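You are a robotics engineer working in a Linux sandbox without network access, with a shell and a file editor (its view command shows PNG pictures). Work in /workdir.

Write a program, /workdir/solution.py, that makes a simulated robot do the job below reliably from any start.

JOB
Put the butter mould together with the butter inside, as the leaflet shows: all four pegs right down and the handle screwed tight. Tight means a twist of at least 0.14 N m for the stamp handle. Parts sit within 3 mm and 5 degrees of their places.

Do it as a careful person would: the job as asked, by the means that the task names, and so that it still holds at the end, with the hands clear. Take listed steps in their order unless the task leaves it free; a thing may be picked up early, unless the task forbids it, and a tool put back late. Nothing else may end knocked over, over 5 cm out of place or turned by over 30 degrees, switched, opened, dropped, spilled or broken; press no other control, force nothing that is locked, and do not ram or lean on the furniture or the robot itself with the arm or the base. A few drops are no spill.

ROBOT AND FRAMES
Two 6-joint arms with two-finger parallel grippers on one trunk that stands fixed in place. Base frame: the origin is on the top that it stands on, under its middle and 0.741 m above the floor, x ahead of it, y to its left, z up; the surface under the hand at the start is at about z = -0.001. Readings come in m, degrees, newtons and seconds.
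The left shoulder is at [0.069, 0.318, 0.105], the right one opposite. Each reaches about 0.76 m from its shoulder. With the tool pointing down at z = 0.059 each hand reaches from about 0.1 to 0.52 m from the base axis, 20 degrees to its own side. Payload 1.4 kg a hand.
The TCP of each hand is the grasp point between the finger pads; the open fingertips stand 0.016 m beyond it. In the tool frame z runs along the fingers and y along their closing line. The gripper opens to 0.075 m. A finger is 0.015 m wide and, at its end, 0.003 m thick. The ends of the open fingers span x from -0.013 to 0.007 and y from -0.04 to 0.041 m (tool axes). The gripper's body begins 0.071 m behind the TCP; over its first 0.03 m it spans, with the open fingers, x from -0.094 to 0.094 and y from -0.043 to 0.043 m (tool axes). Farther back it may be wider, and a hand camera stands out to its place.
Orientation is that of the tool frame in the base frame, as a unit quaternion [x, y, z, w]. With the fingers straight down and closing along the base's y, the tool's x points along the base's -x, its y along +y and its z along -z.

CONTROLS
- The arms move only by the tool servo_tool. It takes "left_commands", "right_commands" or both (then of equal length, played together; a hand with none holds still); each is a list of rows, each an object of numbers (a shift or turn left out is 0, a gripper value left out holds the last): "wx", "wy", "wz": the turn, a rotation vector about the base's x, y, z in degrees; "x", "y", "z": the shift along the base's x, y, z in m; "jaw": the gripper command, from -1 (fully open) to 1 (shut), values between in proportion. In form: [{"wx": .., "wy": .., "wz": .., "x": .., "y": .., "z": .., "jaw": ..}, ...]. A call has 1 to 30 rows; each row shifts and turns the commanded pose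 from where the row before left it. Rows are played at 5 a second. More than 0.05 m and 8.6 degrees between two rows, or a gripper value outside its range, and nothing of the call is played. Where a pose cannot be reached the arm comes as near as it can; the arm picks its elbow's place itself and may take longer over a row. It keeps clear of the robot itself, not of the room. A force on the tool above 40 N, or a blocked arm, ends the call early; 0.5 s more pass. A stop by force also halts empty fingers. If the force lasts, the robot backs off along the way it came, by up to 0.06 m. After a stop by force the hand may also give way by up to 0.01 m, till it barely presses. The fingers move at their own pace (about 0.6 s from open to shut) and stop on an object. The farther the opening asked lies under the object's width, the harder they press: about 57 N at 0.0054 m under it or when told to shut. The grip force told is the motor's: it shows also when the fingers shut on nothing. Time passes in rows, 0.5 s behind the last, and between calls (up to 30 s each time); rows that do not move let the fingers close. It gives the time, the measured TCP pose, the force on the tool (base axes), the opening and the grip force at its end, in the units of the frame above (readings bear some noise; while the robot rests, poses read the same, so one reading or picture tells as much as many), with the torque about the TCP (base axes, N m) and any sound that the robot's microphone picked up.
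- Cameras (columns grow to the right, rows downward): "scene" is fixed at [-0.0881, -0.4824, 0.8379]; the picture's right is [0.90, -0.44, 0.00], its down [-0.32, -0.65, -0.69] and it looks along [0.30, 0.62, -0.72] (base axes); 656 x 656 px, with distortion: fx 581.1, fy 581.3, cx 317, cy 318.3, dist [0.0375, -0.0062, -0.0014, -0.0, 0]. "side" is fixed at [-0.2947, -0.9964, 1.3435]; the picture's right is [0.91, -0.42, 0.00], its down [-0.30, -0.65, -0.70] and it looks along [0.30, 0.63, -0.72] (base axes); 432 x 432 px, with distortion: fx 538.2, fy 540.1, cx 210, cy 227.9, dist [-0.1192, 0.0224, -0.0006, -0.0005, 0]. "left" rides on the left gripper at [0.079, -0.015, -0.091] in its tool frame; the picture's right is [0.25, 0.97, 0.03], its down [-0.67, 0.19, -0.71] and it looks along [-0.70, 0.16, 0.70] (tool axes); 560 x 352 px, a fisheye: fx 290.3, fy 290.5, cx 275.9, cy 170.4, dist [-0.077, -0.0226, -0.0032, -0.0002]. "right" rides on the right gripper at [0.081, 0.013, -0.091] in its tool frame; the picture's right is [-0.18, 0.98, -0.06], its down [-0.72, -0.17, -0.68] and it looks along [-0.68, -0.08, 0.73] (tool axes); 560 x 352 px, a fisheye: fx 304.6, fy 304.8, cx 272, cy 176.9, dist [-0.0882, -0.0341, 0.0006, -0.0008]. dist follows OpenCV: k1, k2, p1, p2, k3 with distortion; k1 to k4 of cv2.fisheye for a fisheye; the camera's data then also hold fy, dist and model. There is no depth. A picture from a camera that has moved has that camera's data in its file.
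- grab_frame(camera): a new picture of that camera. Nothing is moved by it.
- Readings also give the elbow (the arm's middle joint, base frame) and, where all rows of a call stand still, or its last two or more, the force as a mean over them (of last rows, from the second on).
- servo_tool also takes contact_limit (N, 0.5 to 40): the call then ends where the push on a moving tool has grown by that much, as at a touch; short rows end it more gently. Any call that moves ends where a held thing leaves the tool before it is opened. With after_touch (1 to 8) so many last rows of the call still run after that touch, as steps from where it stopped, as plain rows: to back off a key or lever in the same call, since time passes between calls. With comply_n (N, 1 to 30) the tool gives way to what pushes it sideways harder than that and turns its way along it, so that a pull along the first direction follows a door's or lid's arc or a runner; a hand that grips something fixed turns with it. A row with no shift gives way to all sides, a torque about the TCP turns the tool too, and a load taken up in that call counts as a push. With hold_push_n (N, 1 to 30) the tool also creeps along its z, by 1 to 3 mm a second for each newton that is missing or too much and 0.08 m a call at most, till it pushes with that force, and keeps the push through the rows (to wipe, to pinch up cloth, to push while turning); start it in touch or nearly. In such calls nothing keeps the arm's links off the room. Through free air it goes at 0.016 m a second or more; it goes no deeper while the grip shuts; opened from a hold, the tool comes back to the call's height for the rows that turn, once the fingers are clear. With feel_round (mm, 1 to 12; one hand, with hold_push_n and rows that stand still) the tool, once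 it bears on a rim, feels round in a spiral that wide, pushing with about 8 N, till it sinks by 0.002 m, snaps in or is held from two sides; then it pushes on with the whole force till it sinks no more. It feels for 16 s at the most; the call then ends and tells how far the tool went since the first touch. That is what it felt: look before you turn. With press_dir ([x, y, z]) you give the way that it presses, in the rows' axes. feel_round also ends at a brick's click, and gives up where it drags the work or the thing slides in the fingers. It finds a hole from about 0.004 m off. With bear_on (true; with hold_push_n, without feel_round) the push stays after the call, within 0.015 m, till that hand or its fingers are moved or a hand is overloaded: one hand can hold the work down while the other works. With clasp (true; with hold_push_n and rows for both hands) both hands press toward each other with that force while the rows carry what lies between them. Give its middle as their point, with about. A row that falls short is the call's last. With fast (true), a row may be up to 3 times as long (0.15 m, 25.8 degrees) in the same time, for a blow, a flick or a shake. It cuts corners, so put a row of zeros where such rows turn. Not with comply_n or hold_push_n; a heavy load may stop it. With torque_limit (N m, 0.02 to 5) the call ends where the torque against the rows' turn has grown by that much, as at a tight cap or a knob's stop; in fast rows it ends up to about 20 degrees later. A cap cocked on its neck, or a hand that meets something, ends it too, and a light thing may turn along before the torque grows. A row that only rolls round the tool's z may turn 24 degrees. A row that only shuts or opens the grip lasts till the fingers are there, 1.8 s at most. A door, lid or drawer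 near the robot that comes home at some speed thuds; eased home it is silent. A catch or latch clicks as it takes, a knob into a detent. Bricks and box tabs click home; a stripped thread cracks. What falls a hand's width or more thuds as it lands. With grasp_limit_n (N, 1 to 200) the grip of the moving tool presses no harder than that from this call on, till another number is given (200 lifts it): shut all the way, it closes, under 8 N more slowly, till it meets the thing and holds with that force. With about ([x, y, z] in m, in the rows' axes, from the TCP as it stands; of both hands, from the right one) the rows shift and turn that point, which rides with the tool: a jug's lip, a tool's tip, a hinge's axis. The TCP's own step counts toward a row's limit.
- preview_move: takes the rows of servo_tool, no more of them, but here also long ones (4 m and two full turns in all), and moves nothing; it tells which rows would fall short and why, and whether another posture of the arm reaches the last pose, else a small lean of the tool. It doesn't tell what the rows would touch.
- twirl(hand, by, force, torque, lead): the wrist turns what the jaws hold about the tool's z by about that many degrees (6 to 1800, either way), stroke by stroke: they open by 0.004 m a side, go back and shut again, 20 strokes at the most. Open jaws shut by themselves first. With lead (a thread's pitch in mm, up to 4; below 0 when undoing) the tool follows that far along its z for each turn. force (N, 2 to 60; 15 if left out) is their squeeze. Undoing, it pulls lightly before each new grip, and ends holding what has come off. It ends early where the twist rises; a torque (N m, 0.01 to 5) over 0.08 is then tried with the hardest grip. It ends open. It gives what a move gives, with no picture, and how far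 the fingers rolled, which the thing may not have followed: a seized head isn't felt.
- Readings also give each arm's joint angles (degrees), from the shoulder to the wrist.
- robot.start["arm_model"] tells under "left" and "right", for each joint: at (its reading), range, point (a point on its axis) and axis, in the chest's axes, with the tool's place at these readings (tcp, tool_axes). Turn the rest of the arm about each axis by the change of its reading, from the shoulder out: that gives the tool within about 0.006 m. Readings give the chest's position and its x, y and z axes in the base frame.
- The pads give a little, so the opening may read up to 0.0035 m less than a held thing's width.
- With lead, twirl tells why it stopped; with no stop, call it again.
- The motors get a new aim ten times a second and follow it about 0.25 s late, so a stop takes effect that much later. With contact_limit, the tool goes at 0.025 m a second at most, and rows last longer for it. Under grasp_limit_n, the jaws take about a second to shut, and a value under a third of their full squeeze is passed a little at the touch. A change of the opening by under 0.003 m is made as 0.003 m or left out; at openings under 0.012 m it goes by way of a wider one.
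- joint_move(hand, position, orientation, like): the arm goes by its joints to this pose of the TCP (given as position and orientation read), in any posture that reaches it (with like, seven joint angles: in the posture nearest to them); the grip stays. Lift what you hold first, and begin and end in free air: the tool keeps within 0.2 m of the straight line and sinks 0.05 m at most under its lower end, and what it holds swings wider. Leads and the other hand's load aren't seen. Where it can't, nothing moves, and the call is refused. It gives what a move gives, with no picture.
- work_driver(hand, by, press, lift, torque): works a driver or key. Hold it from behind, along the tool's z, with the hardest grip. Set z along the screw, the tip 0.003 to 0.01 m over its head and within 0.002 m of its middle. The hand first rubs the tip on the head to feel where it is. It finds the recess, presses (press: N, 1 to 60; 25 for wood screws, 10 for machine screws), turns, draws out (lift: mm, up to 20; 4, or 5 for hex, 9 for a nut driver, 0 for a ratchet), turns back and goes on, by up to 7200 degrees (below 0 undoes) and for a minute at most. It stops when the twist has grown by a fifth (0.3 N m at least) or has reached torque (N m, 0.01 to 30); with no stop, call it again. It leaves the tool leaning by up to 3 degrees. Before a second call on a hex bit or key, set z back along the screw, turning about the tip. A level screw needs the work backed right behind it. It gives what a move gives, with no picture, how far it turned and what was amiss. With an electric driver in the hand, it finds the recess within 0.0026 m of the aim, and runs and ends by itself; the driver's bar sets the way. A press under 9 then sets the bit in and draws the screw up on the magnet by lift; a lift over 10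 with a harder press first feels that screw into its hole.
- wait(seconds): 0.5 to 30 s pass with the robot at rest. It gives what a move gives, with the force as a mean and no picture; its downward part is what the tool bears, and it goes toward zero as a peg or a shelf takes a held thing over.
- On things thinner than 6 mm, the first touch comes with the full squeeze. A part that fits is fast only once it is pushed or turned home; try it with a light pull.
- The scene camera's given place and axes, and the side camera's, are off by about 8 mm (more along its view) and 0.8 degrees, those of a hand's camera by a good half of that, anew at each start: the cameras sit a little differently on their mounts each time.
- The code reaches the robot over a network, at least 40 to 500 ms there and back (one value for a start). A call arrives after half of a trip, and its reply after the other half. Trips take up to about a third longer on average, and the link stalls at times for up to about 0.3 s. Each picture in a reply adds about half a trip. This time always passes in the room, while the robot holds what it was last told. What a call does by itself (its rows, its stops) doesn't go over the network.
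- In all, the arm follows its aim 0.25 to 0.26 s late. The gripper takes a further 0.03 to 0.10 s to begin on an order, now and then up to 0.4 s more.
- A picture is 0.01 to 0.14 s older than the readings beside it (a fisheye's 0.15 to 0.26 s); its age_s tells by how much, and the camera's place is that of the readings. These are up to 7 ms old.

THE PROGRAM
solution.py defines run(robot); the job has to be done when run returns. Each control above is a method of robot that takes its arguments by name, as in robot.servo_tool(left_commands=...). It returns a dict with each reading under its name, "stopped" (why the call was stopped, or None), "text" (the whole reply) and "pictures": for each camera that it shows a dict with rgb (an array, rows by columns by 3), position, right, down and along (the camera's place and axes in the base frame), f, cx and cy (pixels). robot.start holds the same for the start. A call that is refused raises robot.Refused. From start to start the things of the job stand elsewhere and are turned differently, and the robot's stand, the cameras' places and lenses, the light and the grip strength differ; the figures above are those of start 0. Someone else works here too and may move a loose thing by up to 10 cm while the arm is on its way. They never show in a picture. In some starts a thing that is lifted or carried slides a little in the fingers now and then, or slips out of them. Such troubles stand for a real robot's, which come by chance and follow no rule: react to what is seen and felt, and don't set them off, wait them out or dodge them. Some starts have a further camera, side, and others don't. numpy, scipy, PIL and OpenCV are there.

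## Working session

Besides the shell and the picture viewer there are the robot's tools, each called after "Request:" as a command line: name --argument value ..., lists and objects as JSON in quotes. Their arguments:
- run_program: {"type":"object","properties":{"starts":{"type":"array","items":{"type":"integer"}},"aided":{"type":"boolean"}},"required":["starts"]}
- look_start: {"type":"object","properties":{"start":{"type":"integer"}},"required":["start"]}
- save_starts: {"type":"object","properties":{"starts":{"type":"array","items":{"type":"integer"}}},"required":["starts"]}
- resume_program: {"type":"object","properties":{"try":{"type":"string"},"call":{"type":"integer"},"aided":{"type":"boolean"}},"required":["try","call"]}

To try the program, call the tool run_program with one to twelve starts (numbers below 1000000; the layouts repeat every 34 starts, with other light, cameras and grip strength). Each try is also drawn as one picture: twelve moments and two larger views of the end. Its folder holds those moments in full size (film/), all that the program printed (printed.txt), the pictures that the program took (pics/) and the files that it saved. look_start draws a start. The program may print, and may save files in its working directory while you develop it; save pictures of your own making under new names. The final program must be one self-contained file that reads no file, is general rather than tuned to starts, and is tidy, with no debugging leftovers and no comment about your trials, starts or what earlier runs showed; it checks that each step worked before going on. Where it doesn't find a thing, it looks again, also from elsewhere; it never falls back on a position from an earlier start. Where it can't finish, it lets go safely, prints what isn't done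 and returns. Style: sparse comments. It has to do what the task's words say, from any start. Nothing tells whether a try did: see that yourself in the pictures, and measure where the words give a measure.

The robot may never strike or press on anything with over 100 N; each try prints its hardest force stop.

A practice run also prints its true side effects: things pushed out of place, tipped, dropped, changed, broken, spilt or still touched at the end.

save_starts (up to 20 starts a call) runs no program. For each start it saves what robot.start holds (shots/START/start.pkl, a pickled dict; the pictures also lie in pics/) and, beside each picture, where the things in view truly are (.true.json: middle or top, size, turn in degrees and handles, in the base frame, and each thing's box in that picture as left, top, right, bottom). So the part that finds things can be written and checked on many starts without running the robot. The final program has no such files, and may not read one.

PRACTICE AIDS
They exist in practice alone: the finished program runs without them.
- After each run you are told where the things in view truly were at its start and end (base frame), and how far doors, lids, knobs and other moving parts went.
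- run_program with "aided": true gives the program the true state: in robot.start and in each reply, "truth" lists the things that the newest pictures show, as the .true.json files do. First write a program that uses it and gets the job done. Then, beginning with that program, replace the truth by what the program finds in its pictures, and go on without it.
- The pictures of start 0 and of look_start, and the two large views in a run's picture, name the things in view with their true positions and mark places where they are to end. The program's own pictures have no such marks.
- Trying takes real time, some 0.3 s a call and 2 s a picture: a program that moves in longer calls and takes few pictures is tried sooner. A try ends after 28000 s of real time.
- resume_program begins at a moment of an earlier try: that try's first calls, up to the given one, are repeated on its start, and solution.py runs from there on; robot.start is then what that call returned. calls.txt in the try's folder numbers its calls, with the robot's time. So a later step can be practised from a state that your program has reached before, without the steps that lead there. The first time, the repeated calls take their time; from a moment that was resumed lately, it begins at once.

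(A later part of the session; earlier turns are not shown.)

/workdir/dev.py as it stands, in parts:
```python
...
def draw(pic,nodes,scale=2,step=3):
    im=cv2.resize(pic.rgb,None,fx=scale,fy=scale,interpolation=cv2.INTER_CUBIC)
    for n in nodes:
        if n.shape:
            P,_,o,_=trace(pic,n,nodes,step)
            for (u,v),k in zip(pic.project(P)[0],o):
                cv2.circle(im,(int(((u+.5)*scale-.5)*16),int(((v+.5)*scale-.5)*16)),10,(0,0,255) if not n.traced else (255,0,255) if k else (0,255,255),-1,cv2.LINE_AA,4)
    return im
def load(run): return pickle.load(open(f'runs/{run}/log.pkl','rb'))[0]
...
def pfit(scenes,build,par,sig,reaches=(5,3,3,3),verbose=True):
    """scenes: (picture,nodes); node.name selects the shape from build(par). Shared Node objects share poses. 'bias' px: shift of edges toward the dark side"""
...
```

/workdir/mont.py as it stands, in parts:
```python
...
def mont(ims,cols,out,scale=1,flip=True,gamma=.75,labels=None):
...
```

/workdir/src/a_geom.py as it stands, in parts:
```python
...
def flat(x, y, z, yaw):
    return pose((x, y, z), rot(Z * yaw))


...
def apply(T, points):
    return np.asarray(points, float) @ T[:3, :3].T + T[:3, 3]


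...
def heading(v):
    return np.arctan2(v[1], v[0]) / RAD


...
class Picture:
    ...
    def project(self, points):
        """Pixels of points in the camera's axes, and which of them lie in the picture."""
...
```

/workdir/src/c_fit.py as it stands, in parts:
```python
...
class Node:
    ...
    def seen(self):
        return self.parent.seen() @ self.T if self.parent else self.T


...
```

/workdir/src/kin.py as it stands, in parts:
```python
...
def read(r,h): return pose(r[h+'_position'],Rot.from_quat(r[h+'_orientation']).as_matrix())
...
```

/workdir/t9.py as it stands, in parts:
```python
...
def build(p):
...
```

```bash
cd /workdir && cat dev.py mont.py lay.py t9.py t5.py
```

```text
import pickle,sys,os,glob,json
exec(open('/workdir/src/a_geom.py').read())
from mont import mont
np.set_printoptions(precision=2,suppress=True,linewidth=170)
def rays(pic,uv):
    K=np.array([[pic.scale[0],0,pic.middle[0]],[0,pic.scale[1],pic.middle[1]],[0,0,1]])
    uv=np.asarray(uv,float).reshape(-1,1,2)
    p=(cv2.fisheye.undistortPoints(uv,K,pic.dist) if pic.fisheye else cv2.undistortPoints(uv,K,pic.dist))[:,0]
    return unit(np.c_[p,np.ones(len(p))])
def rectify(pic,T,xr,yr,res):
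    "T: plane pose in camera"
    xs=np.arange(xr[0],xr[1],res);ys=np.arange(yr[1],yr[0],-res)
    G=np.stack([*np.meshgrid(xs,ys),np.zeros((len(ys),len(xs)))],-1)
    uv,ok=pic.project(apply(T,G))
    return cv2.remap(pic.rgb,uv.astype(np.float32),None,cv2.INTER_CUBIC)
def ticks(im,xr,yr,res,step=5):
    im=im.copy()
    for x in range(int(np.ceil(xr[0]/step))*step,int(xr[1]),step):
        for y in range(int(np.ceil(yr[0]/step))*step,int(yr[1]),step):
            u,v=int(round((x-xr[0])/res)),int(round((yr[1]-y)/res))
            cv2.circle(im,(u,v),1,(0,255,255) if x%(2*step)==0 and y%(2*step)==0 else (0,90,255),-1)
            if x%(2*step)==0: cv2.putText(im,str(x),(u-8,10),0,.35,(255,255,255))
            if y%(2*step)==0: cv2.putText(im,str(y),(0,v+4),0,.35,(255,255,255))
    return im
def readT(r,h): return pose(np.array(r[h+'_position'])*1000,Rotation.from_quat(r[h+'_orientation']).as_matrix())
exec(open('/workdir/src/c_fit.py').read())
def draw(pic,nodes,scale=2,step=3):
    im=cv2.resize(pic.rgb,None,fx=scale,fy=scale,interpolation=cv2.INTER_CUBIC)
    for n in nodes:
        if n.shape:
            P,_,o,_=trace(pic,n,nodes,step)
            for (u,v),k in zip(pic.project(P)[0],o):
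                cv2.circle(im,(int(((u+.5)*scale-.5)*16),int(((v+.5)*scale-.5)*16)),10,(0,0,255) if not n.traced else (255,0,255) if k else (0,255,255),-1,cv2.LINE_AA,4)
    return im
def load(run): return pickle.load(open(f'runs/{run}/log.pkl','rb'))[0]
def tpose(e,name,i=0):
    t=[t for t in e['truth'] if t['name']==name][i]
    return flat(t['centre'][0]*1000,t['centre'][1]*1000,t['foot_top_z'][0]*1000,t['yaw'])
import scipy.sparse as sp, scipy.sparse.linalg as spl
_S=Shape.__init__
def _init(self,solids,marks=()):
    _S(self,solids,marks);self.allp=np.vstack([self.points,*marks])
Shape.__init__=_init
def pfit(scenes,build,par,sig,reaches=(5,3,3,3),verbose=True):
    """scenes: (picture,nodes); node.name selects the shape from build(par). Shared Node objects share poses. 'bias' px: shift of edges toward the dark side"""
    par0=dict(par);keys=[k for k in par if sig.get(k,3)>0]
    free=[]
    for _,ns in scenes:
        free+=[n for n in ns if n.spread is not None and not any(n is m for m in free)]
    col={id(n):len(keys)+1+6*i for i,n in enumerate(free)};N=len(keys)+1+6*len(free)
    for reach in reaches:
        S=build(par);dS={}
        for k in keys:
            S2=build({**par,k:par[k]+.01})
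            for nm in S: dS.setdefault(nm,[]).append((S2[nm].allp-S[nm].allp)/.01)
        dS={k:np.array(v) for k,v in dS.items()}
        idx={nm:norm(S[nm].ends[:,:,None]-S[nm].allp).argmin(-1) for nm in S}
        Js=[];PL=[];W=[]
        for pic,ns in scenes:
            for n in ns:
                if getattr(n,'name',None) in S: n.shape=S[n.name]
            for n in ns:
                if not(n.shape and n.traced): continue
                P,Nn,o,e=trace(pic,n,ns)
                if len(P)<2: continue
                pl,w=find_edges(pic,P,Nn,reach);pull=Nn*(pic.f/norm(P))[:,None]
                J=np.zeros((len(P),N),np.float32)
                v=pic.sample(pic.smooth,unit(P)[:,None]+np.array([-2,2.])[:,None]*Nn[:,None]/pic.f)[0].mean(-1)
                J[:,len(keys)]=(v[:,0]-v[:,1])/(v[:,0]+v[:,1]+10)
                for a in n.chain():
                    if a.spread is not None:
                        T=a.seen();c=col[id(a)];J[:,c:c+3]=pull@T[:3,:3];J[:,c+3:c+6]=np.cross(P-T[:3,3],pull)@T[:3,:3]*RAD
                if getattr(n,'name',None) in S and keys:
                    T=n.seen();Pl=apply(inv(T),P);a,b=n.shape.ends[e,0],n.shape.ends[e,1];t=(norm(Pl-a)/norm(b-a))[:,None]
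                    ii=idx[n.name][e];D=dS[n.name][:,ii[:,0]]*(1-t)+dS[n.name][:,ii[:,1]]*t
                    J[:,:len(keys)]=np.einsum('kni,ni->nk',D,pull@T[:3,:3])
                Js.append(sp.csr_matrix(J));PL.append(pl);W.append(w*np.where(o,1,.6)[:,None])
        J=sp.vstack(Js).astype(float);PL=np.vstack(PL);W=np.vstack(W)
        st=np.r_[[sig.get(k,3) for k in keys],sig.get('bias',1),np.concatenate([n.spread for n in free])]**-2.
        home=np.r_[[par0[k]-par[k] for k in keys],0,np.concatenate([offset(n.T,n.prior) for n in free])]
        d=np.zeros(N)
        for width in np.geomspace(reach/2,max(reach/6,.6),6):
            miss=PL-(J@d)[:,None];sh=W*np.exp(-.5*(miss/width)**2);sh/=sh.sum(1,keepdims=True)+.15
            tr=sh.sum(1)/(1+width**2);aim=(sh*PL).sum(1)/(sh.sum(1)+1e-9)
            H=(J.T@J.multiply(tr[:,None])).toarray()+np.diag(st);d=np.linalg.solve(H,J.T@(tr*aim)+st*home)
        for i,k in enumerate(keys): par[k]+=d[i]
        for n in free: n.T=n.T@twist(d[col[id(n)]:col[id(n)]+6])
        if verbose: print('reach',reach,'n',len(aim),'share %.2f rms %.2f bias %.2f'%(sh.sum(1).mean(),np.sqrt((tr*(aim-J@d)**2).sum()/tr.sum()),d[len(keys)]))
    err=np.sqrt(np.diag(np.linalg.inv(H)))
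    if verbose: print(', '.join(f'{k}={par[k]:.2f}({err[i]:.2f})' for i,k in enumerate(keys)))
    return par
def named(name,*a,**k):
    n=Node(*a,**k);n.name=name;return n
exec(open('/workdir/src/b_shapes.py').read())
def gripper(tool,w,traced=False):
    return [Node(tool,pose(),PALM,traced=False)]+[Node(tool,pose(Y*s*w/2),FINGERS[s],traced=traced,margin=0 if traced else 1.5) for s in(-1,1)]
def mount(L,h):
    E=[e for e in L if e['tag']=='jaw' and e['cam']==h]
    A=[inv(Picture(e['pic']).pose)@readT(e['r'],h) for e in L if e['cam']==h]
    T=A[0]@twist(np.median([offset(A[0],a) for a in A],0))
    t=Node(None,T,spread=(4,.25));sc=[(Picture(e['pic']),[t]+gripper(t,e['r'][h+'_width']*1000,True)) for e in E]
    fit(*sc[-1],reaches=(30,20,10,5));pfit(sc,lambda p:{},{},{'bias':.01},verbose=False)
    return T,t.T
exec(open('/workdir/src/d_kin.py').read())
def canon(j,h):
    m=1 if h=='left' else -1
    return np.array([-m*j[0],j[1],j[3]-90,j[4]-90,m*(j[5]-90),m*j[6]])
import sys,pickle,numpy as np,cv2
def mont(ims,cols,out,scale=1,flip=True,gamma=.75,labels=None):
    t=[]
    for i,im in enumerate(ims):
        if flip and im.shape[0]!=im.shape[1]: im=im[::-1,::-1]
        im=cv2.resize(np.ascontiguousarray(im),None,fx=scale,fy=scale,interpolation=cv2.INTER_CUBIC if scale>1 else cv2.INTER_AREA)
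        im=(255*(im/255.)**gamma).astype(np.uint8)
        if labels: cv2.putText(im,str(labels[i]),(4,16),0,.55,(255,255,0),1,cv2.LINE_AA)
        t.append(im)
    H=max(a.shape[0] for a in t);W=max(a.shape[1] for a in t)
    M=np.zeros((H*((len(t)+cols-1)//cols),W*cols,3),np.uint8)
    for i,a in enumerate(t): M[i//cols*H:i//cols*H+a.shape[0],i%cols*W:i%cols*W+a.shape[1]]=a
    cv2.imwrite(out,M[...,::-1])
if __name__=='__main__':
    L=pickle.load(open(sys.argv[1]+'/log.pkl','rb'))[0]
    ids=[int(a) for a in sys.argv[4:]]
    mont([L[i]['pic']['rgb'] for i in ids],int(sys.argv[2]),'pics/m.png',float(sys.argv[3]),labels=ids)
import json,glob,pickle,numpy as np
def truth(s):
    T={}
    for f in glob.glob(f'shots/{s}/pics/*.true.json'):
        for t in json.load(open(f))['things']:
            T[(t['name'],tuple(t['centre']))]=t
    return sorted(T.values(),key=lambda t:t['name'])
if __name__=='__main__':
  sizes={}
  for s in range(34):
    T=truth(s)
    if not T: continue
    o=f'{s}: '
    for t in T:
        sizes.setdefault(t['name'],set()).add(tuple(t['size']))
        if t['name'] in('peg','long side','end piece','leaflet','butter tile'): continue
        c=t['centre']; o+=f"{''.join(w[:2] for w in t['name'].split())}({c[0]:.2f},{c[1]:.2f},{t['yaw']:.0f}{',t%d'%t['tilt'] if t['tilt'] else ''}) "
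        if t['name']=='mould board': o+=f"z{t['foot_top_z'][0]} "
    print(o)
  print(sizes)
from dev import *
par=dict(sx=55,sy=7,sz=64,t0=22,t1=42,tx=89,tcx=84,tcy=2,tcz=2,hx=75,hr=4,
 ex=62,ey=6,ez=64,m0=28.5,m1=45.5,mz0=21,mz1=43,
 ox=60,oy=100,oz=10,rx=50,rz=22,rg=2,rw=8,
 px=90,py=25,pz=36,gr=7,gt=68,gc=2,gcr=2,
 ax=53.5,ay=28,az=16,ur=5.5,uz=32,uc=2,ucr=1,
 bx=52,by=26,bz=44,br=5,
 h0=13,h1=13,h2=10,h3=15.5,h4=17,h5=15,h6=10,z1=3,z2=18,z3=28,z4=37,z5=46,z6=51)
def rounded(x,y,z,r):
    d=unit(np.array([v for v in itertools.product((0,.5,1),repeat=3) if max(v)==1]))
    return Solid(np.vstack([(np.array([x-r,y-r,z/2-r])+r*d)*s+Z*z/2 for s in itertools.product((-1,1),repeat=3)]))
def build(p):
    globals().update(p)
    ten=lambda s:Solid([(s*x,y,z) for x,c,d in((sx,0,0),(tcx,0,0),(tx,tcy,tcz)) for y in(-sy+c,sy-c) for z in(t0+d,t1-d)])
    return dict(side=Shape([box(sx,sy,(0,sz)),ten(1),ten(-1)],[ring(hr,t1,s*hx) for s in(-1,1)]),
     end=Shape([box(ex,ey,(0,mz0)),box(ex,ey,(mz1,ez))]+[box(x,ey,(mz0,mz1)) for x in(m0,(m1,ex),(-ex,-m1))]),
     rack=Shape([box(ox,oy,(0,oz))]+[box(rx,(y+s*(t+rg),y+s*(t+rg+rw)),(oz,rz)) for y,t in((-78,6),(-26,6),(26,7),(78,7)) for s in(-1,1)]),
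     ph=Shape([box(px,py,(0,pz))]),peg=Shape([lathe([(gr,30),(gr,gt-gc),(gr-gcr,gt)])]),
     stamp=Shape([box(ax,ay,(0,az)),lathe([(ur,az),(ur,uz-uc),(ur-ucr,uz)])]),butter=Shape([rounded(bx,by,bz,br)]),
     handle=Shape([lathe([(h0,0),(h1,z1),(h2,z2)]),lathe([(h2,z2),(h3,z3),(h4,z4),(h5,z5),(h6,z6)])]))
S=build(par);L=load('006_start18');h='left';M0,M=mount(L,h);off=np.zeros(6);sc=[]
for it in range(2):
  O=[];sc=[]
  for i,e in enumerate(L[:20]):
    if it==0 and i>4: break
    p=Picture(e['pic']);tool=Node(None,M);q=canon(e['r'][h+'_joint angles'],h)
    slack=Node(tool,pose(),spread=(10,4) if it==0 else (3,.7));w=Node(slack,inv(forward(h,q+off)))
    b=Node(w,flat(283,199,-1,-86) if i==0 else flat(256,272,-1,-86),BOARD);ns=[tool,slack,w,b]+gripper(tool,75)
    if it:
      if not sc:
        sp_=(.6,.6,.5,.3,.3,.6)
        things=[('side',flat(239,506,9,111),sp_),('side',flat(287,524,9,111),sp_),('end',flat(142,468,9,111),sp_),('end',flat(190,487,9,111),sp_),('rack',flat(214,496,-1,-69),sp_),('ph',flat(155,-50,-1,-59),sp_),('stamp',flat(432,279,-1,-177),sp_),('butter',flat(405,-3,7,164),sp_),
          ('handle',flat(444,375,15,20)@turn(X*85)@pose(-Z*25.5),(1,1,1,2,2,.01))]+[('peg',flat(155,-50,5,-59)@pose(X*x),sp_) for x in(-69,-23,23,69)]
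      ns+=[named(n,w,T,S[n],spread=s) for n,T,s in things]
    fit(p,ns,(50,35,25,12,6,3)[2*it:]);sc.append((p,ns))
    O.append(inverse(h,inv(inv(M)@w.seen()))-q)
  off=np.median(O,0);print(off,np.std(O,0))
pfit(sc,build,par,dict(z1=.5,z3=.5,z4=.5,z5=.5),(8,6,4,3,3,3))
pickle.dump(par,open('par.pkl','wb'))
def crop(i,x,y): return draw(*sc[i],scale=3)[::-1,::-1][y*3:y*3+600,x*3:x*3+650]
mont([crop(13,110,140),crop(15,185,150),crop(12,130,150),crop(8,230,150),crop(18,120,150),crop(19,180,150)],3,'pics/m.png',1,flip=False)
from dev import *
C=pickle.load(open('cal.pkl','rb'))
def grav(h,q):
    e,T=skeleton(h,q);R=np.eye(3);tau=[]
    cm=[(0,e[0]),(1.3,(e[0]+e[1])/2),(1.0,(e[1]+e[2])/2),(.45,e[2]*.5+e[3]*.5),(.35,e[3]),(.8,e[3]*.8+e[5]*.2+T[:3,2]*40)]
    org=[FOOT[h],*e[:5]]
    for i in range(6):
        ax=R@AXES[i];R=R@spin(AXES[i],q[i]);tau.append(sum(np.cross(c-org[i],-Z*m*9.81e-3)@ax for m,c in cm[i:]))
    return np.array(tau)
for (run,h),D in C.items():
    Q=np.array([c[0] for c in D]);G=np.array([grav(h,q) for q in Q]);dq=np.array([c[3] for c in D]);B0=D[0][2];print(run,h)
    for use in('ogdf','ogdp','ogdfp','ogdfs','ogdps','ogdfps'):
        def res(x):
            B=B0@twist(x[:6]);Tm=twist(x[6:12]);q=(inverse(h,pose(x[42:45])@forward(h,Q)) if 'p' in use else Q)+x[12:18]+('g' in use)*x[18:24]*G+('d' in use)*x[24:30]*np.sign(dq)+('s' in use)*x[30:36]*np.sin(Q*RAD)+('s' in use)*x[36:42]*(np.cos(Q*RAD)-1)
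            Ts=forward(h,q)
            if 'a' in use: Ts[:,:3,3]+=x[30]*(Ts[:,:3,3]-forward(h,Q)[:,:3,3])
            if 'f' in use: Ts=pose(FOOT[h])@twist(x[45:51])@pose(-FOOT[h])@Ts
            if 'l' in use:
                e=skeleton(h,q)[0];Ts[:,:3,3]+=sum(x[30+i]*unit(e[:,i+1]-e[:,i]) for i in range(3))
            r=np.array([offset(T@Tm,B@inv(c[1])) for T,c in zip(Ts,D)])
            return np.r_[(r/[.4,.4,.4,.15,.15,.15]).ravel(),x/np.r_[.5,.5,.5,.02,.02,.4,.7,.7,.7,.2,.2,.2,[5]*6,[.3]*6,[.2]*6,[1.5]*12,[30]*6,[1]*3]]
        s=least_squares(res,np.zeros(51),loss='soft_l1',f_scale=3);r=s.fun[:-51].reshape(-1,6)*[.4,.4,.4,.15,.15,.15]
        print('  ',use,r.std(0),'%.0f'%s.cost,s.x[42:])
    print(s.x[6:42].reshape(-1,6))
```

```bash
cd /workdir && cat solution.py src/kin.py && python3 -c "
import pickle;print(pickle.load(open('par.pkl','rb')))" && python3 lay.py
```

```text
import numpy as np, cv2, time, pickle
from scipy.spatial.transform import Rotation as Rot
np.set_printoptions(precision=2,suppress=True,linewidth=170)
def rot(v): return cv2.Rodrigues(np.asarray(v,float))[0]
def rx(d): return rot([np.radians(d),0,0])
def ry(d): return rot([0,np.radians(d),0])
def rz(d): return rot([0,0,np.radians(d)])
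def rv(R): return np.degrees(Rot.from_matrix(R).as_rotvec())
def pose(p=(0,0,0),R=np.eye(3)):
    T=np.eye(4);T[:3,:3]=R;T[:3,3]=p;return T
DOWN=np.diag([-1.,1,-1])
BASE={'left':np.array([.06,.3,.105]),'right':np.array([.06,-.3,.105])}
def fk(h,q):
    Y=rz(q[0]);P=Y@ry(q[1]+q[2]+q[3]);R=P@rx(q[4])@rz(q[5])
    p=BASE[h]+Y@([.02,0,0]+ry(q[1])@[0,0,.264]+ry(q[1]+q[2])@[.245,0,.06])+P@[0,0,-.074]+R@[-.044,0,-.1663]
    return pose(p,R@DOWN)
def ik(h,T):
    R=T[:3,:3]@DOWN;W=T[:3,3]-R@[-.044,0,-.1663]-BASE[h]
    yaw=np.degrees(np.arctan2(W[1],W[0]))
    p,b,c=Rot.from_matrix(rz(-yaw)@R).as_euler('YXZ',degrees=True)
    V=rz(-yaw)@W+ry(p)@[0,0,.074]-[.02,0,0]
    d=np.hypot(V[0],V[2]);l1=.264;l2=np.hypot(.245,.06)
    s=np.degrees(np.arctan2(V[0],V[2])-np.arccos(np.clip((l1*l1+d*d-l2*l2)/(2*l1*d),-1,1)))
    e=np.degrees(np.arccos(np.clip((d*d-l1*l1-l2*l2)/(2*l1*l2),-1,1))-np.arctan2(.245,.06))
    return np.array([yaw,s,e,p-s-e,b,c])
def joints(r,h):
    j=r[h+'_joint angles'];m=1 if h=='left' else -1
    return np.array([-m*j[0],j[1],j[3]-90,j[4]-90,m*(j[5]-90),m*j[6]])
def read(r,h): return pose(r[h+'_position'],Rot.from_quat(r[h+'_orientation']).as_matrix())
def row(A,B,**k): return dict(zip(('x','y','z','wx','wy','wz'),map(float,np.r_[B[:3,3]-A[:3,3],rv(B[:3,:3]@A[:3,:3].T)])),**k)
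class X:
    def __init__(s,robot):
        s.robot=robot;s.r=robot.start;s.log=[];s.q={h:joints(s.r,h) for h in BASE};s.jl=[]
    def goq(s,h,q,n=None,say=True,hold=0,jaw=None,**k):
        A=fk(h,s.q[h]);T=fk(h,q)
        n=n or int(max(np.linalg.norm(T[:3,3]-A[:3,3])/.03,np.linalg.norm(rv(T[:3,:3]@A[:3,:3].T))/6.5,np.abs(q-s.q[h]).max()/7))+1
        Ts=[fk(h,s.q[h]+(q-s.q[h])*i/n) for i in range(n+1)]
        rows=[row(a,b,**({} if jaw is None else dict(jaw=jaw))) for a,b in zip(Ts,Ts[1:])]+[{'x':0}]*hold
        for i in range(0,len(rows),30): s.r=s.robot.servo_tool(**{h+'_commands':rows[i:i+30]},**k)
        dq=q-s.q[h];s.q[h]=q.copy();j=joints(s.r,h)
        s.jl.append((h,dq,q,j,s.r[h+'_position'],s.r[h+'_force'],s.r[h+'_torque']))
        if say: print(h[0],'%.1f'%s.r['clock'],'dq',dq,'q',j,'lag',q-j,s.r['stopped'] or '',s.r[h+'_force'])
    def go(s,h,T,**k): s.goq(h,ik(h,T),**k)
    def snap(s,c,tag=''):
        r=s.robot.grab_frame(camera=c); s.log.append(dict(tag=tag,cam=c,r={k:v for k,v in s.r.items() if k not in('pictures','truth')},truth=r.get('truth'),pic=dict(r['pictures'][c])))
        return r
    def save(s): pickle.dump((s.log,s.jl),open('log.pkl','wb'))
def run(robot):
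    x=X(robot);h='left';rng=np.random.default_rng(0);out=[]
    def rec(tag): out.append((tag,x.q[h].copy(),{k:v for k,v in x.r.items() if k.startswith(h) or k=='clock'}))
    for n in (2,5,10):
      for k in range(10):
        p=np.array([.33,.25,.15])+rng.uniform(-.015,.015,3)
        x.go(h,pose(p+[0,0,.02],ry(-10)@DOWN),say=False);rec('up')
        x.go(h,pose(p-[0,0,.02],ry(-10)@DOWN),say=False,n=n);rec(('down',n))
        x.r=robot.wait(seconds=.5);rec(('wait',n))
    D=np.array([.5,1.0,1.0,.85,.8,.6])
    for rep in range(3):
      for js in ([1],[3,4,5],[0,2]):
        for a in (.1,.2,.4,.8,1.5):
          for s in (1,-1):
            q=joints(x.r,h);q[js]+=s*(D[js]+a)
            x.goq(h,q,n=2,say=False,hold=1);rec(('step',tuple(js),a,s))
    pickle.dump(out,open('log.pkl','wb'))
import numpy as np, cv2, time, pickle
from scipy.spatial.transform import Rotation as Rot
np.set_printoptions(precision=2,suppress=True,linewidth=170)
def rot(v): return cv2.Rodrigues(np.asarray(v,float))[0]
def rx(d): return rot([np.radians(d),0,0])
def ry(d): return rot([0,np.radians(d),0])
def rz(d): return rot([0,0,np.radians(d)])
def rv(R): return np.degrees(Rot.from_matrix(R).as_rotvec())
def pose(p=(0,0,0),R=np.eye(3)):
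    T=np.eye(4);T[:3,:3]=R;T[:3,3]=p;return T
DOWN=np.diag([-1.,1,-1])
BASE={'left':np.array([.06,.3,.105]),'right':np.array([.06,-.3,.105])}
def fk(h,q):
    Y=rz(q[0]);P=Y@ry(q[1]+q[2]+q[3]);R=P@rx(q[4])@rz(q[5])
    p=BASE[h]+Y@([.02,0,0]+ry(q[1])@[0,0,.264]+ry(q[1]+q[2])@[.245,0,.06])+P@[0,0,-.074]+R@[-.044,0,-.1663]
    return pose(p,R@DOWN)
def ik(h,T):
    R=T[:3,:3]@DOWN;W=T[:3,3]-R@[-.044,0,-.1663]-BASE[h]
    yaw=np.degrees(np.arctan2(W[1],W[0]))
    p,b,c=Rot.from_matrix(rz(-yaw)@R).as_euler('YXZ',degrees=True)
    V=rz(-yaw)@W+ry(p)@[0,0,.074]-[.02,0,0]
    d=np.hypot(V[0],V[2]);l1=.264;l2=np.hypot(.245,.06)
    s=np.degrees(np.arctan2(V[0],V[2])-np.arccos(np.clip((l1*l1+d*d-l2*l2)/(2*l1*d),-1,1)))
    e=np.degrees(np.arccos(np.clip((d*d-l1*l1-l2*l2)/(2*l1*l2),-1,1))-np.arctan2(.245,.06))
    return np.array([yaw,s,e,p-s-e,b,c])
def joints(r,h):
    j=r[h+'_joint angles'];m=1 if h=='left' else -1
    return np.array([-m*j[0],j[1],j[3]-90,j[4]-90,m*(j[5]-90),m*j[6]])
def read(r,h): return pose(r[h+'_position'],Rot.from_quat(r[h+'_orientation']).as_matrix())
def row(A,B,**k): return dict(zip(('x','y','z','wx','wy','wz'),map(float,np.r_[B[:3,3]-A[:3,3],rv(B[:3,:3]@A[:3,:3].T)])),**k)
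class X:
    def __init__(s,robot):
        s.robot=robot;s.r=robot.start;s.log=[];s.q={h:joints(s.r,h) for h in BASE};s.jl=[]
    def goq(s,h,q,n=None,say=True,hold=0,jaw=None,**k):
        A=fk(h,s.q[h]);T=fk(h,q)
        n=n or int(max(np.linalg.norm(T[:3,3]-A[:3,3])/.03,np.linalg.norm(rv(T[:3,:3]@A[:3,:3].T))/6.5,np.abs(q-s.q[h]).max()/7))+1
        Ts=[fk(h,s.q[h]+(q-s.q[h])*i/n) for i in range(n+1)]
        rows=[row(a,b,**({} if jaw is None else dict(jaw=jaw))) for a,b in zip(Ts,Ts[1:])]+[{'x':0}]*hold
        for i in range(0,len(rows),30): s.r=s.robot.servo_tool(**{h+'_commands':rows[i:i+30]},**k)
        dq=q-s.q[h];s.q[h]=q.copy();j=joints(s.r,h)
        s.jl.append((h,dq,q,j,s.r[h+'_position'],s.r[h+'_force'],s.r[h+'_torque']))
        if say: print(h[0],'%.1f'%s.r['clock'],'dq',dq,'q',j,'lag',q-j,s.r['stopped'] or '',s.r[h+'_force'])
    def go(s,h,T,**k): s.goq(h,ik(h,T),**k)
    def snap(s,c,tag=''):
        r=s.robot.grab_frame(camera=c); s.log.append(dict(tag=tag,cam=c,r={k:v for k,v in s.r.items() if k not in('pictures','truth')},truth=r.get('truth'),pic=dict(r['pictures'][c])))
        return r
    def save(s): pickle.dump((s.log,s.jl),open('log.pkl','wb'))
{'sx': np.float64(55.13296914381311), 'sy': np.float64(6.917968052661245), 'sz': np.float64(62.866456306722185), 't0': np.float64(19.330419279539836), 't1': np.float64(42.98157708275449), 'tx': np.float64(89.16181552158054), 'tcx': np.float64(84.35179325248318), 'tcy': np.float64(2.350375703269643), 'tcz': np.float64(2.214492815441211), 'hx': np.float64(75.64858036349393), 'hr': np.float64(3.706909223120596), 'ex': np.float64(61.96358150202908), 'ey': np.float64(6.000857683691406), 'ez': np.float64(63.178162295144034), 'm0': np.float64(28.66112594178745), 'm1': np.float64(44.20093612058305), 'mz0':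 np.float64(18.542684640559), 'mz1': np.float64(44.136163517671946), 'ox': np.float64(60.1977703946827), 'oy': np.float64(99.3726558819814), 'oz': np.float64(8.861620940529905), 'rx': np.float64(49.65227924748202), 'rz': np.float64(20.537913155324127), 'rg': np.float64(0.15943110101015653), 'rw': np.float64(7.837565624956035), 'px': np.float64(90.2947225423162), 'py': np.float64(25.014206717281525), 'pz': np.float64(34.68504086838933), 'gr': np.float64(6.905044209330437), 'gt': np.float64(67.08707724912962), 'gc': np.float64(3.168780052612352), 'gcr': np.float64(2.1492492539441446), 'ax': np.float64(53.52446820815305), 'ay': np.float64(27.70959776694161), 'az': np.float64(13.765836129033735), 'ur': np.float64(5.871053587618244), 'uz': np.float64(30.749322632517583), 'uc': np.float64(4.643751213147215), 'ucr': np.float64(1.3574187524028698), 'bx': np.float64(51.77883675238719), 'by': np.float64(25.975220470231708), 'bz': np.float64(43.93003464639727), 'br': np.float64(6.134547942809962), 'h0': np.float64(13.964625659143708), 'h1': np.float64(20.42807121636897), 'h2': np.float64(13.940424385956774), 'h3': np.float64(16.74385951664531), 'h4': np.float64(17.509766626442698), 'h5': np.float64(13.965686060301755), 'h6': np.float64(7.6715950883643735), 'z1': np.float64(3.377216137688606), 'z2': np.float64(20.701971805347004), 'z3': np.float64(28.127642311583298), 'z4': np.float64(36.70407361300343), 'z5': np.float64(46.196526147108685), 'z6': np.float64(50.468985098156956)}
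0: bubl(0.04,-0.11,-159) bust(0.42,0.10,-37) mobo(0.27,0.19,-89) z-0.001 peho(0.20,-0.05,-91) slho(0.29,0.51,-69) stha(0.42,0.31,-112,t85) 
1: bubl(0.21,-0.07,-35,t10) bust(0.41,-0.06,174) mobo(0.43,0.25,-120) z-0.008 peho(0.10,0.14,-156) slho(0.69,0.35,-156) stha(0.56,0.13,-132,t85) 
2: bubl(0.35,-0.03,-83) bust(0.47,-0.03,-166) mobo(0.27,0.20,173) z-0.005 peho(0.15,-0.05,-131) slho(0.20,0.51,-130) stha(0.42,0.39,151,t85) 
3: bubl(0.46,-0.01,-109) bust(0.48,0.35,62) mobo(0.23,0.11,-9) z-0.004 peho(0.20,-0.20,-94) slho(0.23,0.44,-79) stha(0.43,0.20,-86,t85) 
4: bubl(0.47,-0.00,-97,t5) bust(0.46,0.17,82) mobo(0.32,0.20,-104) z-0.004 peho(0.16,-0.09,-74) slho(0.32,0.53,-88) stha(0.56,0.19,-103,t85) 
5: bubl(0.44,-0.50,-59,t5) bust(0.44,-0.31,171) mobo(0.22,-0.23,86) z-0.005 peho(0.14,-0.52,-134) slho(0.36,0.05,-79) stha(0.47,-0.15,-140,t85) 
7: bubl(0.42,-0.08,63,t6) bust(0.47,0.28,-174) mobo(0.25,0.21,76) z-0.009 peho(0.27,-0.14,-96) slho(0.30,0.50,-59) stha(0.45,0.35,-78,t85) 
8: bubl(0.45,-0.23,127,t5) bust(0.52,0.08,-110) mobo(0.31,0.15,-87) z-0.002 peho(0.17,-0.12,-82) slho(0.26,0.43,-67) stha(0.51,0.33,56,t85) 
9: bubl(0.44,0.10,116) bust(0.46,-0.17,-164,t7) li(0.70,0.45,-28) mobo(0.24,0.04,94) z-0.003 peho(0.17,-0.22,-83) slho(0.27,0.33,-114) stha(0.50,0.19,-102,t85) 
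10: bubl(0.53,-0.16,38) bust(0.45,0.02,91) mobo(0.24,-0.10,-45) z-0.01 peho(0.39,-0.37,-27) slho(0.18,0.17,-47) stha(0.41,0.10,-22,t85) 
11: bubl(0.37,-0.20,-152) bust(0.53,0.38,78) mobo(0.32,0.12,178) z-0.003 peho(0.18,-0.11,-121) slho(0.38,0.46,-103) stha(0.36,0.32,87,t85) 
12: bubl(0.23,-0.10,-158) bust(0.49,0.07,-103) mobo(0.34,0.22,-37) z-0.002 slho(0.49,0.47,-129) stha(0.56,0.28,-130,t85) 
13: bubl(0.32,-0.09,121) bust(0.41,0.10,-1) mobo(0.28,0.33,128) z-0.008 peho(0.21,0.06,-136) slho(0.58,0.49,-165) stha(0.49,0.20,-95,t85) 
14: bubl(0.53,-0.51,14,t5) bust(0.51,-0.35,-95) li(0.66,0.27,-92) mobo(0.33,-0.21,-83) z-0.008 slho(0.20,0.08,-50) stha(0.40,0.04,-155,t85) stja(0.66,0.27,-92) 
15: bubl(0.42,-0.07,-112) bust(0.28,-0.09,153) mobo(0.40,0.21,-105) z-0.001 peho(0.12,0.13,-128) slho(0.61,0.43,-153) stha(0.52,0.10,143,t85) 
16: bubl(0.14,0.02,-66) bust(0.45,0.06,110) mobo(0.29,0.14,-89) z-0.005 peho(0.20,-0.18,-80) slho(0.26,0.39,-82) stha(0.47,0.18,-69,t85) 
17: bubl(0.11,0.14,14) bust(0.33,-0.09,44) mobo(0.32,0.20,-168) z-0.001 peho(0.20,-0.07,-136) slho(0.65,0.20,-156) stha(0.48,0.08,36,t85) 
18: bubl(0.41,-0.00,164) bust(0.43,0.28,-177) mobo(0.28,0.20,-86) z-0.001 peho(0.15,-0.05,-59) slho(0.21,0.50,-69) stha(0.44,0.38,20,t85) 
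19: bubl(0.05,0.11,148) bust(0.49,0.54,-171) mobo(0.28,0.26,86) z-0.002 peho(0.28,-0.03,-86) slho(0.28,0.59,-84) stha(0.54,0.29,-61,t85) 
20: bubl(0.39,-0.23,-167) bust(0.49,0.01,26) mobo(0.19,0.18,-95) z-0.002 peho(0.18,-0.16,-113) slho(0.40,0.42,-87) stha(0.40,0.15,144,t85) 
21: bubl(0.14,0.12,75) bust(0.51,0.12,-123) mobo(0.34,0.20,-93) z-0.004 peho(0.17,-0.12,-108) slho(0.28,0.47,-100) stha(0.51,0.35,-29,t85) 
22: bubl(0.30,-0.35,-164) bust(0.40,0.01,-65) mobo(0.18,0.09,87) z-0.002 peho(0.22,-0.19,-129) slho(0.32,0.34,-81) stha(0.45,0.23,-141,t85) 
23: bubl(0.13,0.07,108) bust(0.45,0.02,-102) mobo(0.30,0.18,-86) z-0.009 peho(0.23,-0.07,-103) slho(0.24,0.47,-97) stha(0.53,0.21,-45,t85) 
24: bubl(0.17,-0.12,-111) bust(0.47,0.04,123) mobo(0.24,0.12,-24) z-0.002 peho(0.29,-0.26,-89) slho(0.44,0.32,-86) stha(0.48,0.17,-15,t85) 
25: bubl(0.64,0.21,153) bust(0.39,-0.06,45) mobo(0.36,0.22,-149) z-0.003 peho(0.15,0.02,-138) slho(0.51,0.46,-140) stha(0.47,0.06,-114,t85) 
26: bubl(0.40,-0.20,23) bust(0.49,-0.04,-47) mobo(0.28,0.04,99) z-0.002 peho(0.15,-0.21,-91) slho(0.30,0.34,-51) stha(0.43,0.14,-91,t85) 
27: bubl(0.51,-0.44,100) bust(0.47,-0.20,90) mobo(0.28,-0.11,-121) z-0.009 peho(0.20,-0.39,-67) slho(0.33,0.19,-118) stha(0.48,-0.04,-2,t85) stja(0.73,0.37,-124) 
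28: bubl(0.43,-0.11,67) bust(0.45,0.12,86) mobo(0.29,0.21,-96) z-0.009 peho(0.21,-0.06,-76) slho(0.27,0.45,-74) stha(0.43,0.39,-20,t85) 
29: bubl(0.36,-0.01,-76) bust(0.37,0.14,143) mobo(0.28,0.44,113) z-0.006 stha(0.47,0.18,-23,t85) 
30: bubl(0.54,-0.62,-118) bust(0.54,-0.14,-68) li(0.32,0.39,-7) mobo(0.36,-0.20,-45) z-0.01 peho(0.49,-0.43,-23) slho(0.23,0.06,-91) stha(0.48,-0.00,83,t85) stja(0.32,0.39,-7) 
31: bubl(0.47,-0.27,-59) bust(0.48,-0.45,-133) li(0.69,0.28,-87) mobo(0.23,-0.17,-69) z-0.009 peho(0.19,-0.44,-108) slho(0.32,0.14,-64) stha(0.46,-0.10,52,t85) 
32: bubl(0.34,-0.11,-147) bust(0.51,-0.02,-176) mobo(0.23,0.20,-98) z-0.008 peho(0.22,-0.07,-78) slho(0.25,0.51,-101) stha(0.42,0.25,161,t85) 
33: bubl(0.21,0.33,88) bust(0.45,0.08,145) mobo(0.44,0.29,-71) z-0.009 peho(0.23,0.23,-175) slho(0.72,0.28,-158) stha(0.61,0.04,19,t85) 
{'butter block': {(0.104, 0.052, 0.044)}, 'butter stamp': {(0.107, 0.056, 0.032)}, 'butter tile': {(0.14, 0.084, 0.008)}, 'end piece': {(0.124, 0.012, 0.064)}, 'leaflet': {(0.42, 0.193, 0.265)}, 'long side': {(0.178, 0.014, 0.064)}, 'mould board': {(0.26, 0.15, 0.03)}, 'peg': {(0.014, 0.014, 0.068)}, 'peg holder': {(0.18, 0.05, 0.036)}, 'slotted holder': {(0.12, 0.2, 0.022)}, 'stamp handle': {(0.034, 0.034, 0.051)}, 'lid': {(0.115, 0.115, 0.027)}, 'stoneware jar': {(0.111, 0.111, 0.122)}}
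```

View /workdir/start0/pics/000_scene.png

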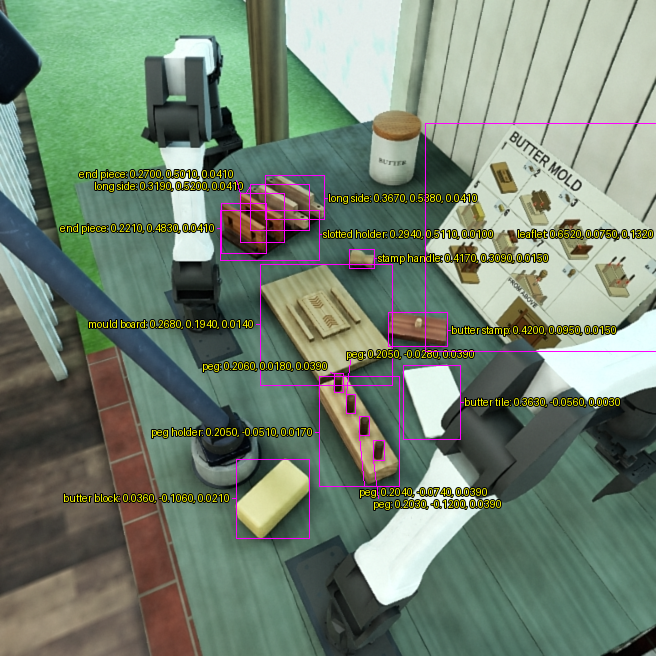

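View /workdir/pics/m.png

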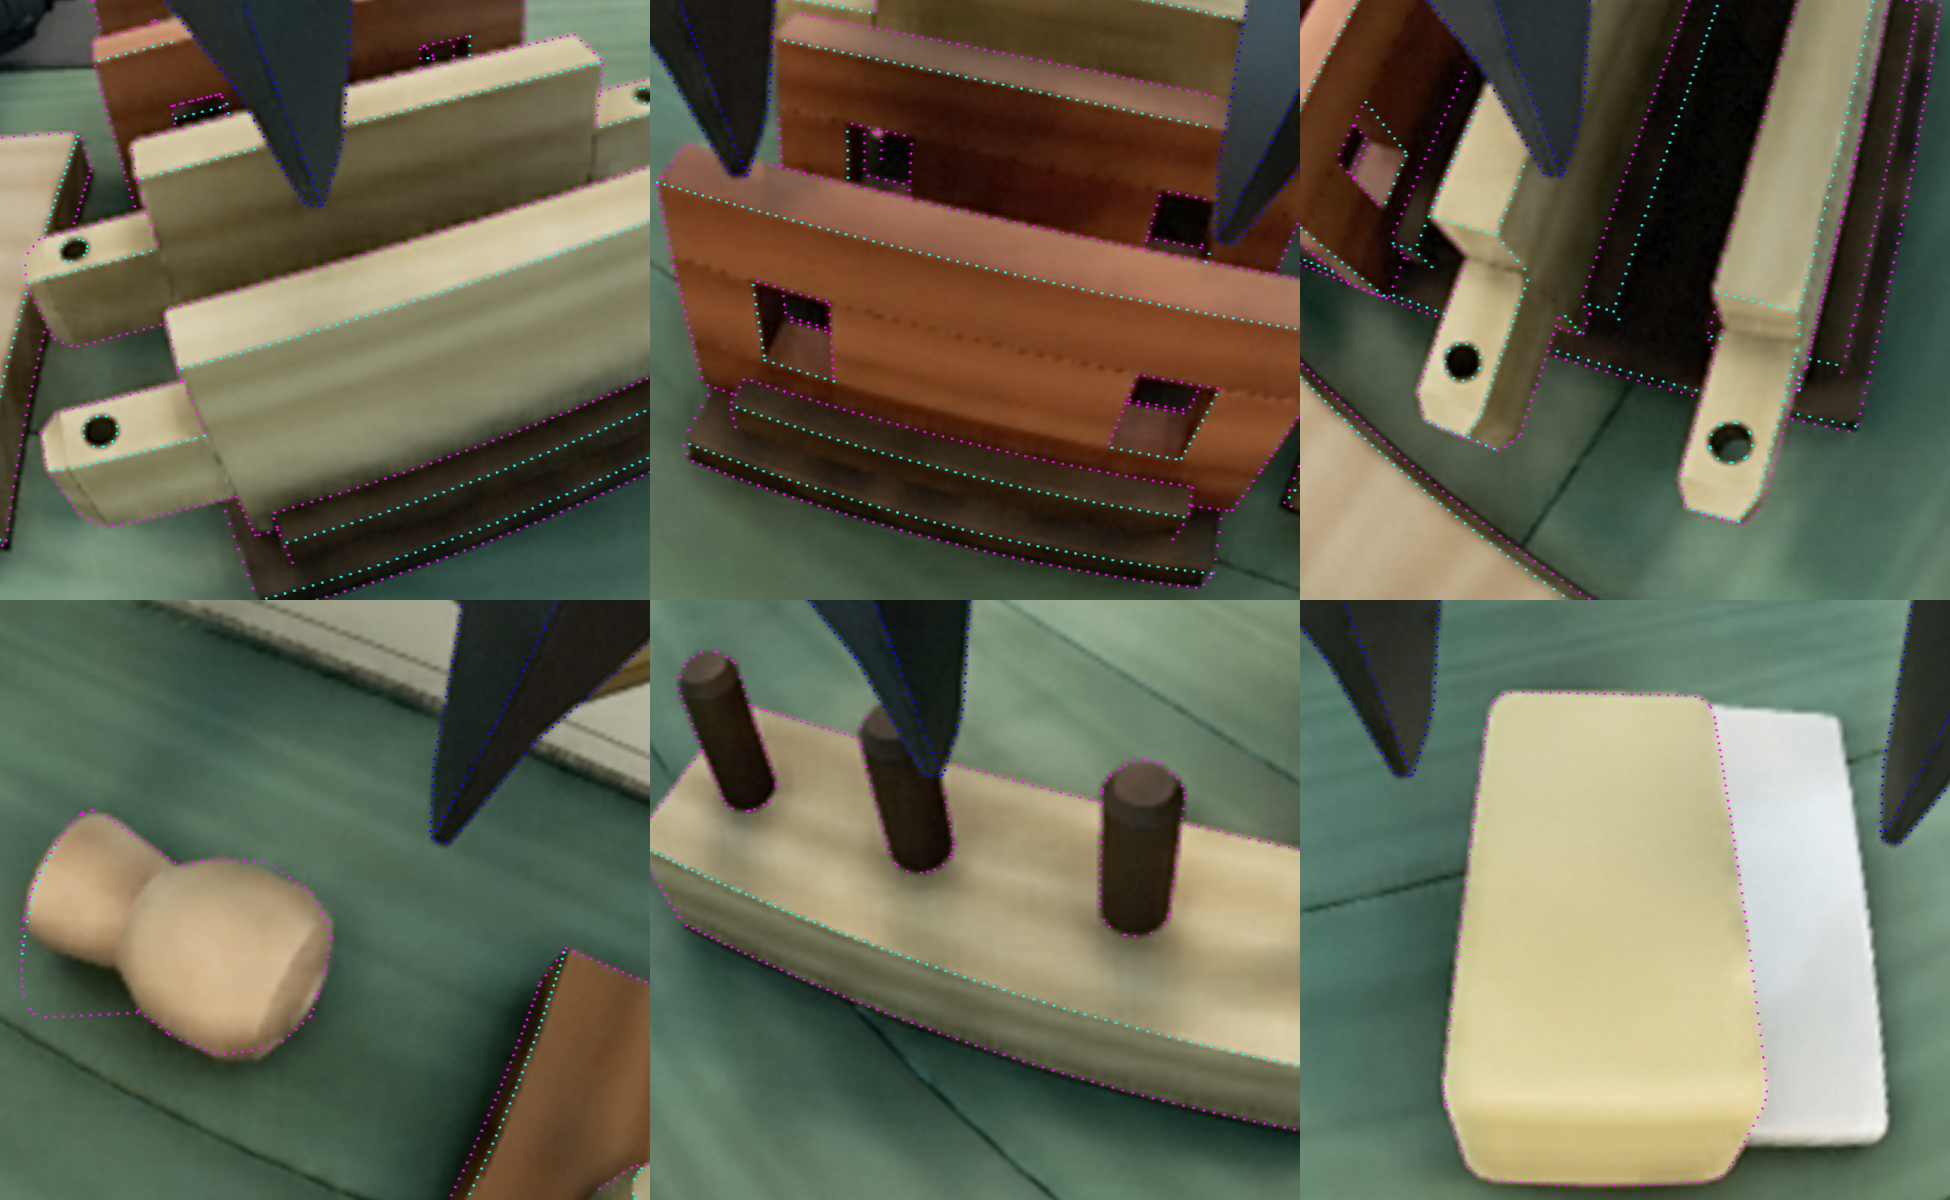

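```bash
cd /workdir && cat > t10.py <<'EOF'
exec(open('t9.py').read().split("pfit(sc")[0].replace("flat(444,375,15,20)","flat(444,375,15,YAW)").replace("(1,1,1,2,2,.01)","(1.5,1.5,1.5,1,15,.01)").replace("S=build(par);","import sys;YAW=float(sys.argv[1]);S=build(par);"))
pfit(sc,build,par,dict(z1=.5,z3=.5,z4=.5,z5=.5),(8,6,4,3,3,3))
ims=[]
for i,(p,ns) in enumerate(sc):
    n=[n for n in ns if getattr(n,'name','')=='handle'][0]
    uv,ok=p.project(apply(n.seen(),[0,0,25]))
    if ok and n.count>8:
        print(i,heading(n.T[:3,2]),n.T[:3,3],n.count,n.support)
        im=cv2.copyMakeBorder(draw(p,ns,scale=4),200,200,200,200,0);u,v=(uv*4).astype(int);ims.append(im[v:v+400,u:u+400][::-1,::-1])
mont(ims,4,'pics/m.png',1,flip=False)
EOF
python3 t10.py 8
```

```text
[ 0.5  -0.94  1.08 -0.79 -0.14  3.59] [0.82 1.92 1.88 2.03 0.88 0.82]
[ 0.37 -0.72  0.74 -0.51 -0.01  3.76] [0.46 0.62 0.75 0.48 0.62 0.4 ]
reach 8 n 12989 share 0.72 rms 0.55 bias 0.07
reach 6 n 12742 share 0.71 rms 0.46 bias -0.14
reach 4 n 12752 share 0.71 rms 0.36 bias -0.08
reach 3 n 12749 share 0.70 rms 0.34 bias -0.03
reach 3 n 12756 share 0.70 rms 0.34 bias -0.03
reach 3 n 12767 share 0.70 rms 0.34 bias -0.02
sx=55.13(0.15), sy=6.92(0.03), sz=62.79(0.21), t0=19.26(0.26), t1=42.92(0.21), tx=89.14(0.18), tcx=84.32(0.37), tcy=2.37(0.14), tcz=2.22(0.19), hx=75.66(0.19), hr=3.68(0.10), ex=61.96(0.13), ey=6.00(0.04), ez=63.13(0.22), m0=28.65(0.14), m1=44.22(0.16), mz0=18.50(0.31), mz1=44.08(0.27), ox=60.20(0.14), oy=99.35(0.12), oz=8.84(0.18), rx=49.59(0.18), rz=20.49(0.21), rg=0.12(0.09), rw=7.88(0.08), px=90.32(0.32), py=25.02(0.12), pz=34.67(0.37), gr=6.90(0.07), gt=67.01(0.98), gc=3.11(1.02), gcr=2.01(0.92), ax=53.49(0.13), ay=27.71(0.07), az=13.73(0.17), ur=5.86(0.13), uz=30.74(0.28), uc=4.43(1.17), ucr=1.35(0.18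), bx=51.69(0.43), by=25.94(0.23), bz=43.88(0.46), br=5.89(0.73), h0=13.45(0.25), h1=13.88(0.19), h2=10.91(0.19), h3=16.39(0.19), h4=17.21(0.17), h5=15.19(0.26), h6=10.26(0.72), z1=3.00(0.47), z2=17.58(0.49), z3=27.67(0.41), z4=37.27(0.46), z5=46.06(0.34), z6=49.67(0.42)
0 -88.06840109321952 [440.61 399.43  12.49] 32 0.7272727272727273
5 -88.28472079608672 [442.52 400.05  13.12] 52 0.8679245283018868
6 -87.33359358626706 [442.66 399.63  13.04] 52 0.8867924528301887
7 -88.33664360157775 [443.09 400.28  13.05] 71 0.7916666666666666
8 -88.9138166843709 [442.34 400.11  13.54] 73 0.8918918918918919
9 -88.06338296190664 [442.65 401.88  13.49] 68 0.6376811594202898
15 -91.34520682465424 [440.31 400.91  12.31] 19 0.8
16 -87.1233639954132 [441.54 399.99  13.29] 30 0.9032258064516129
```

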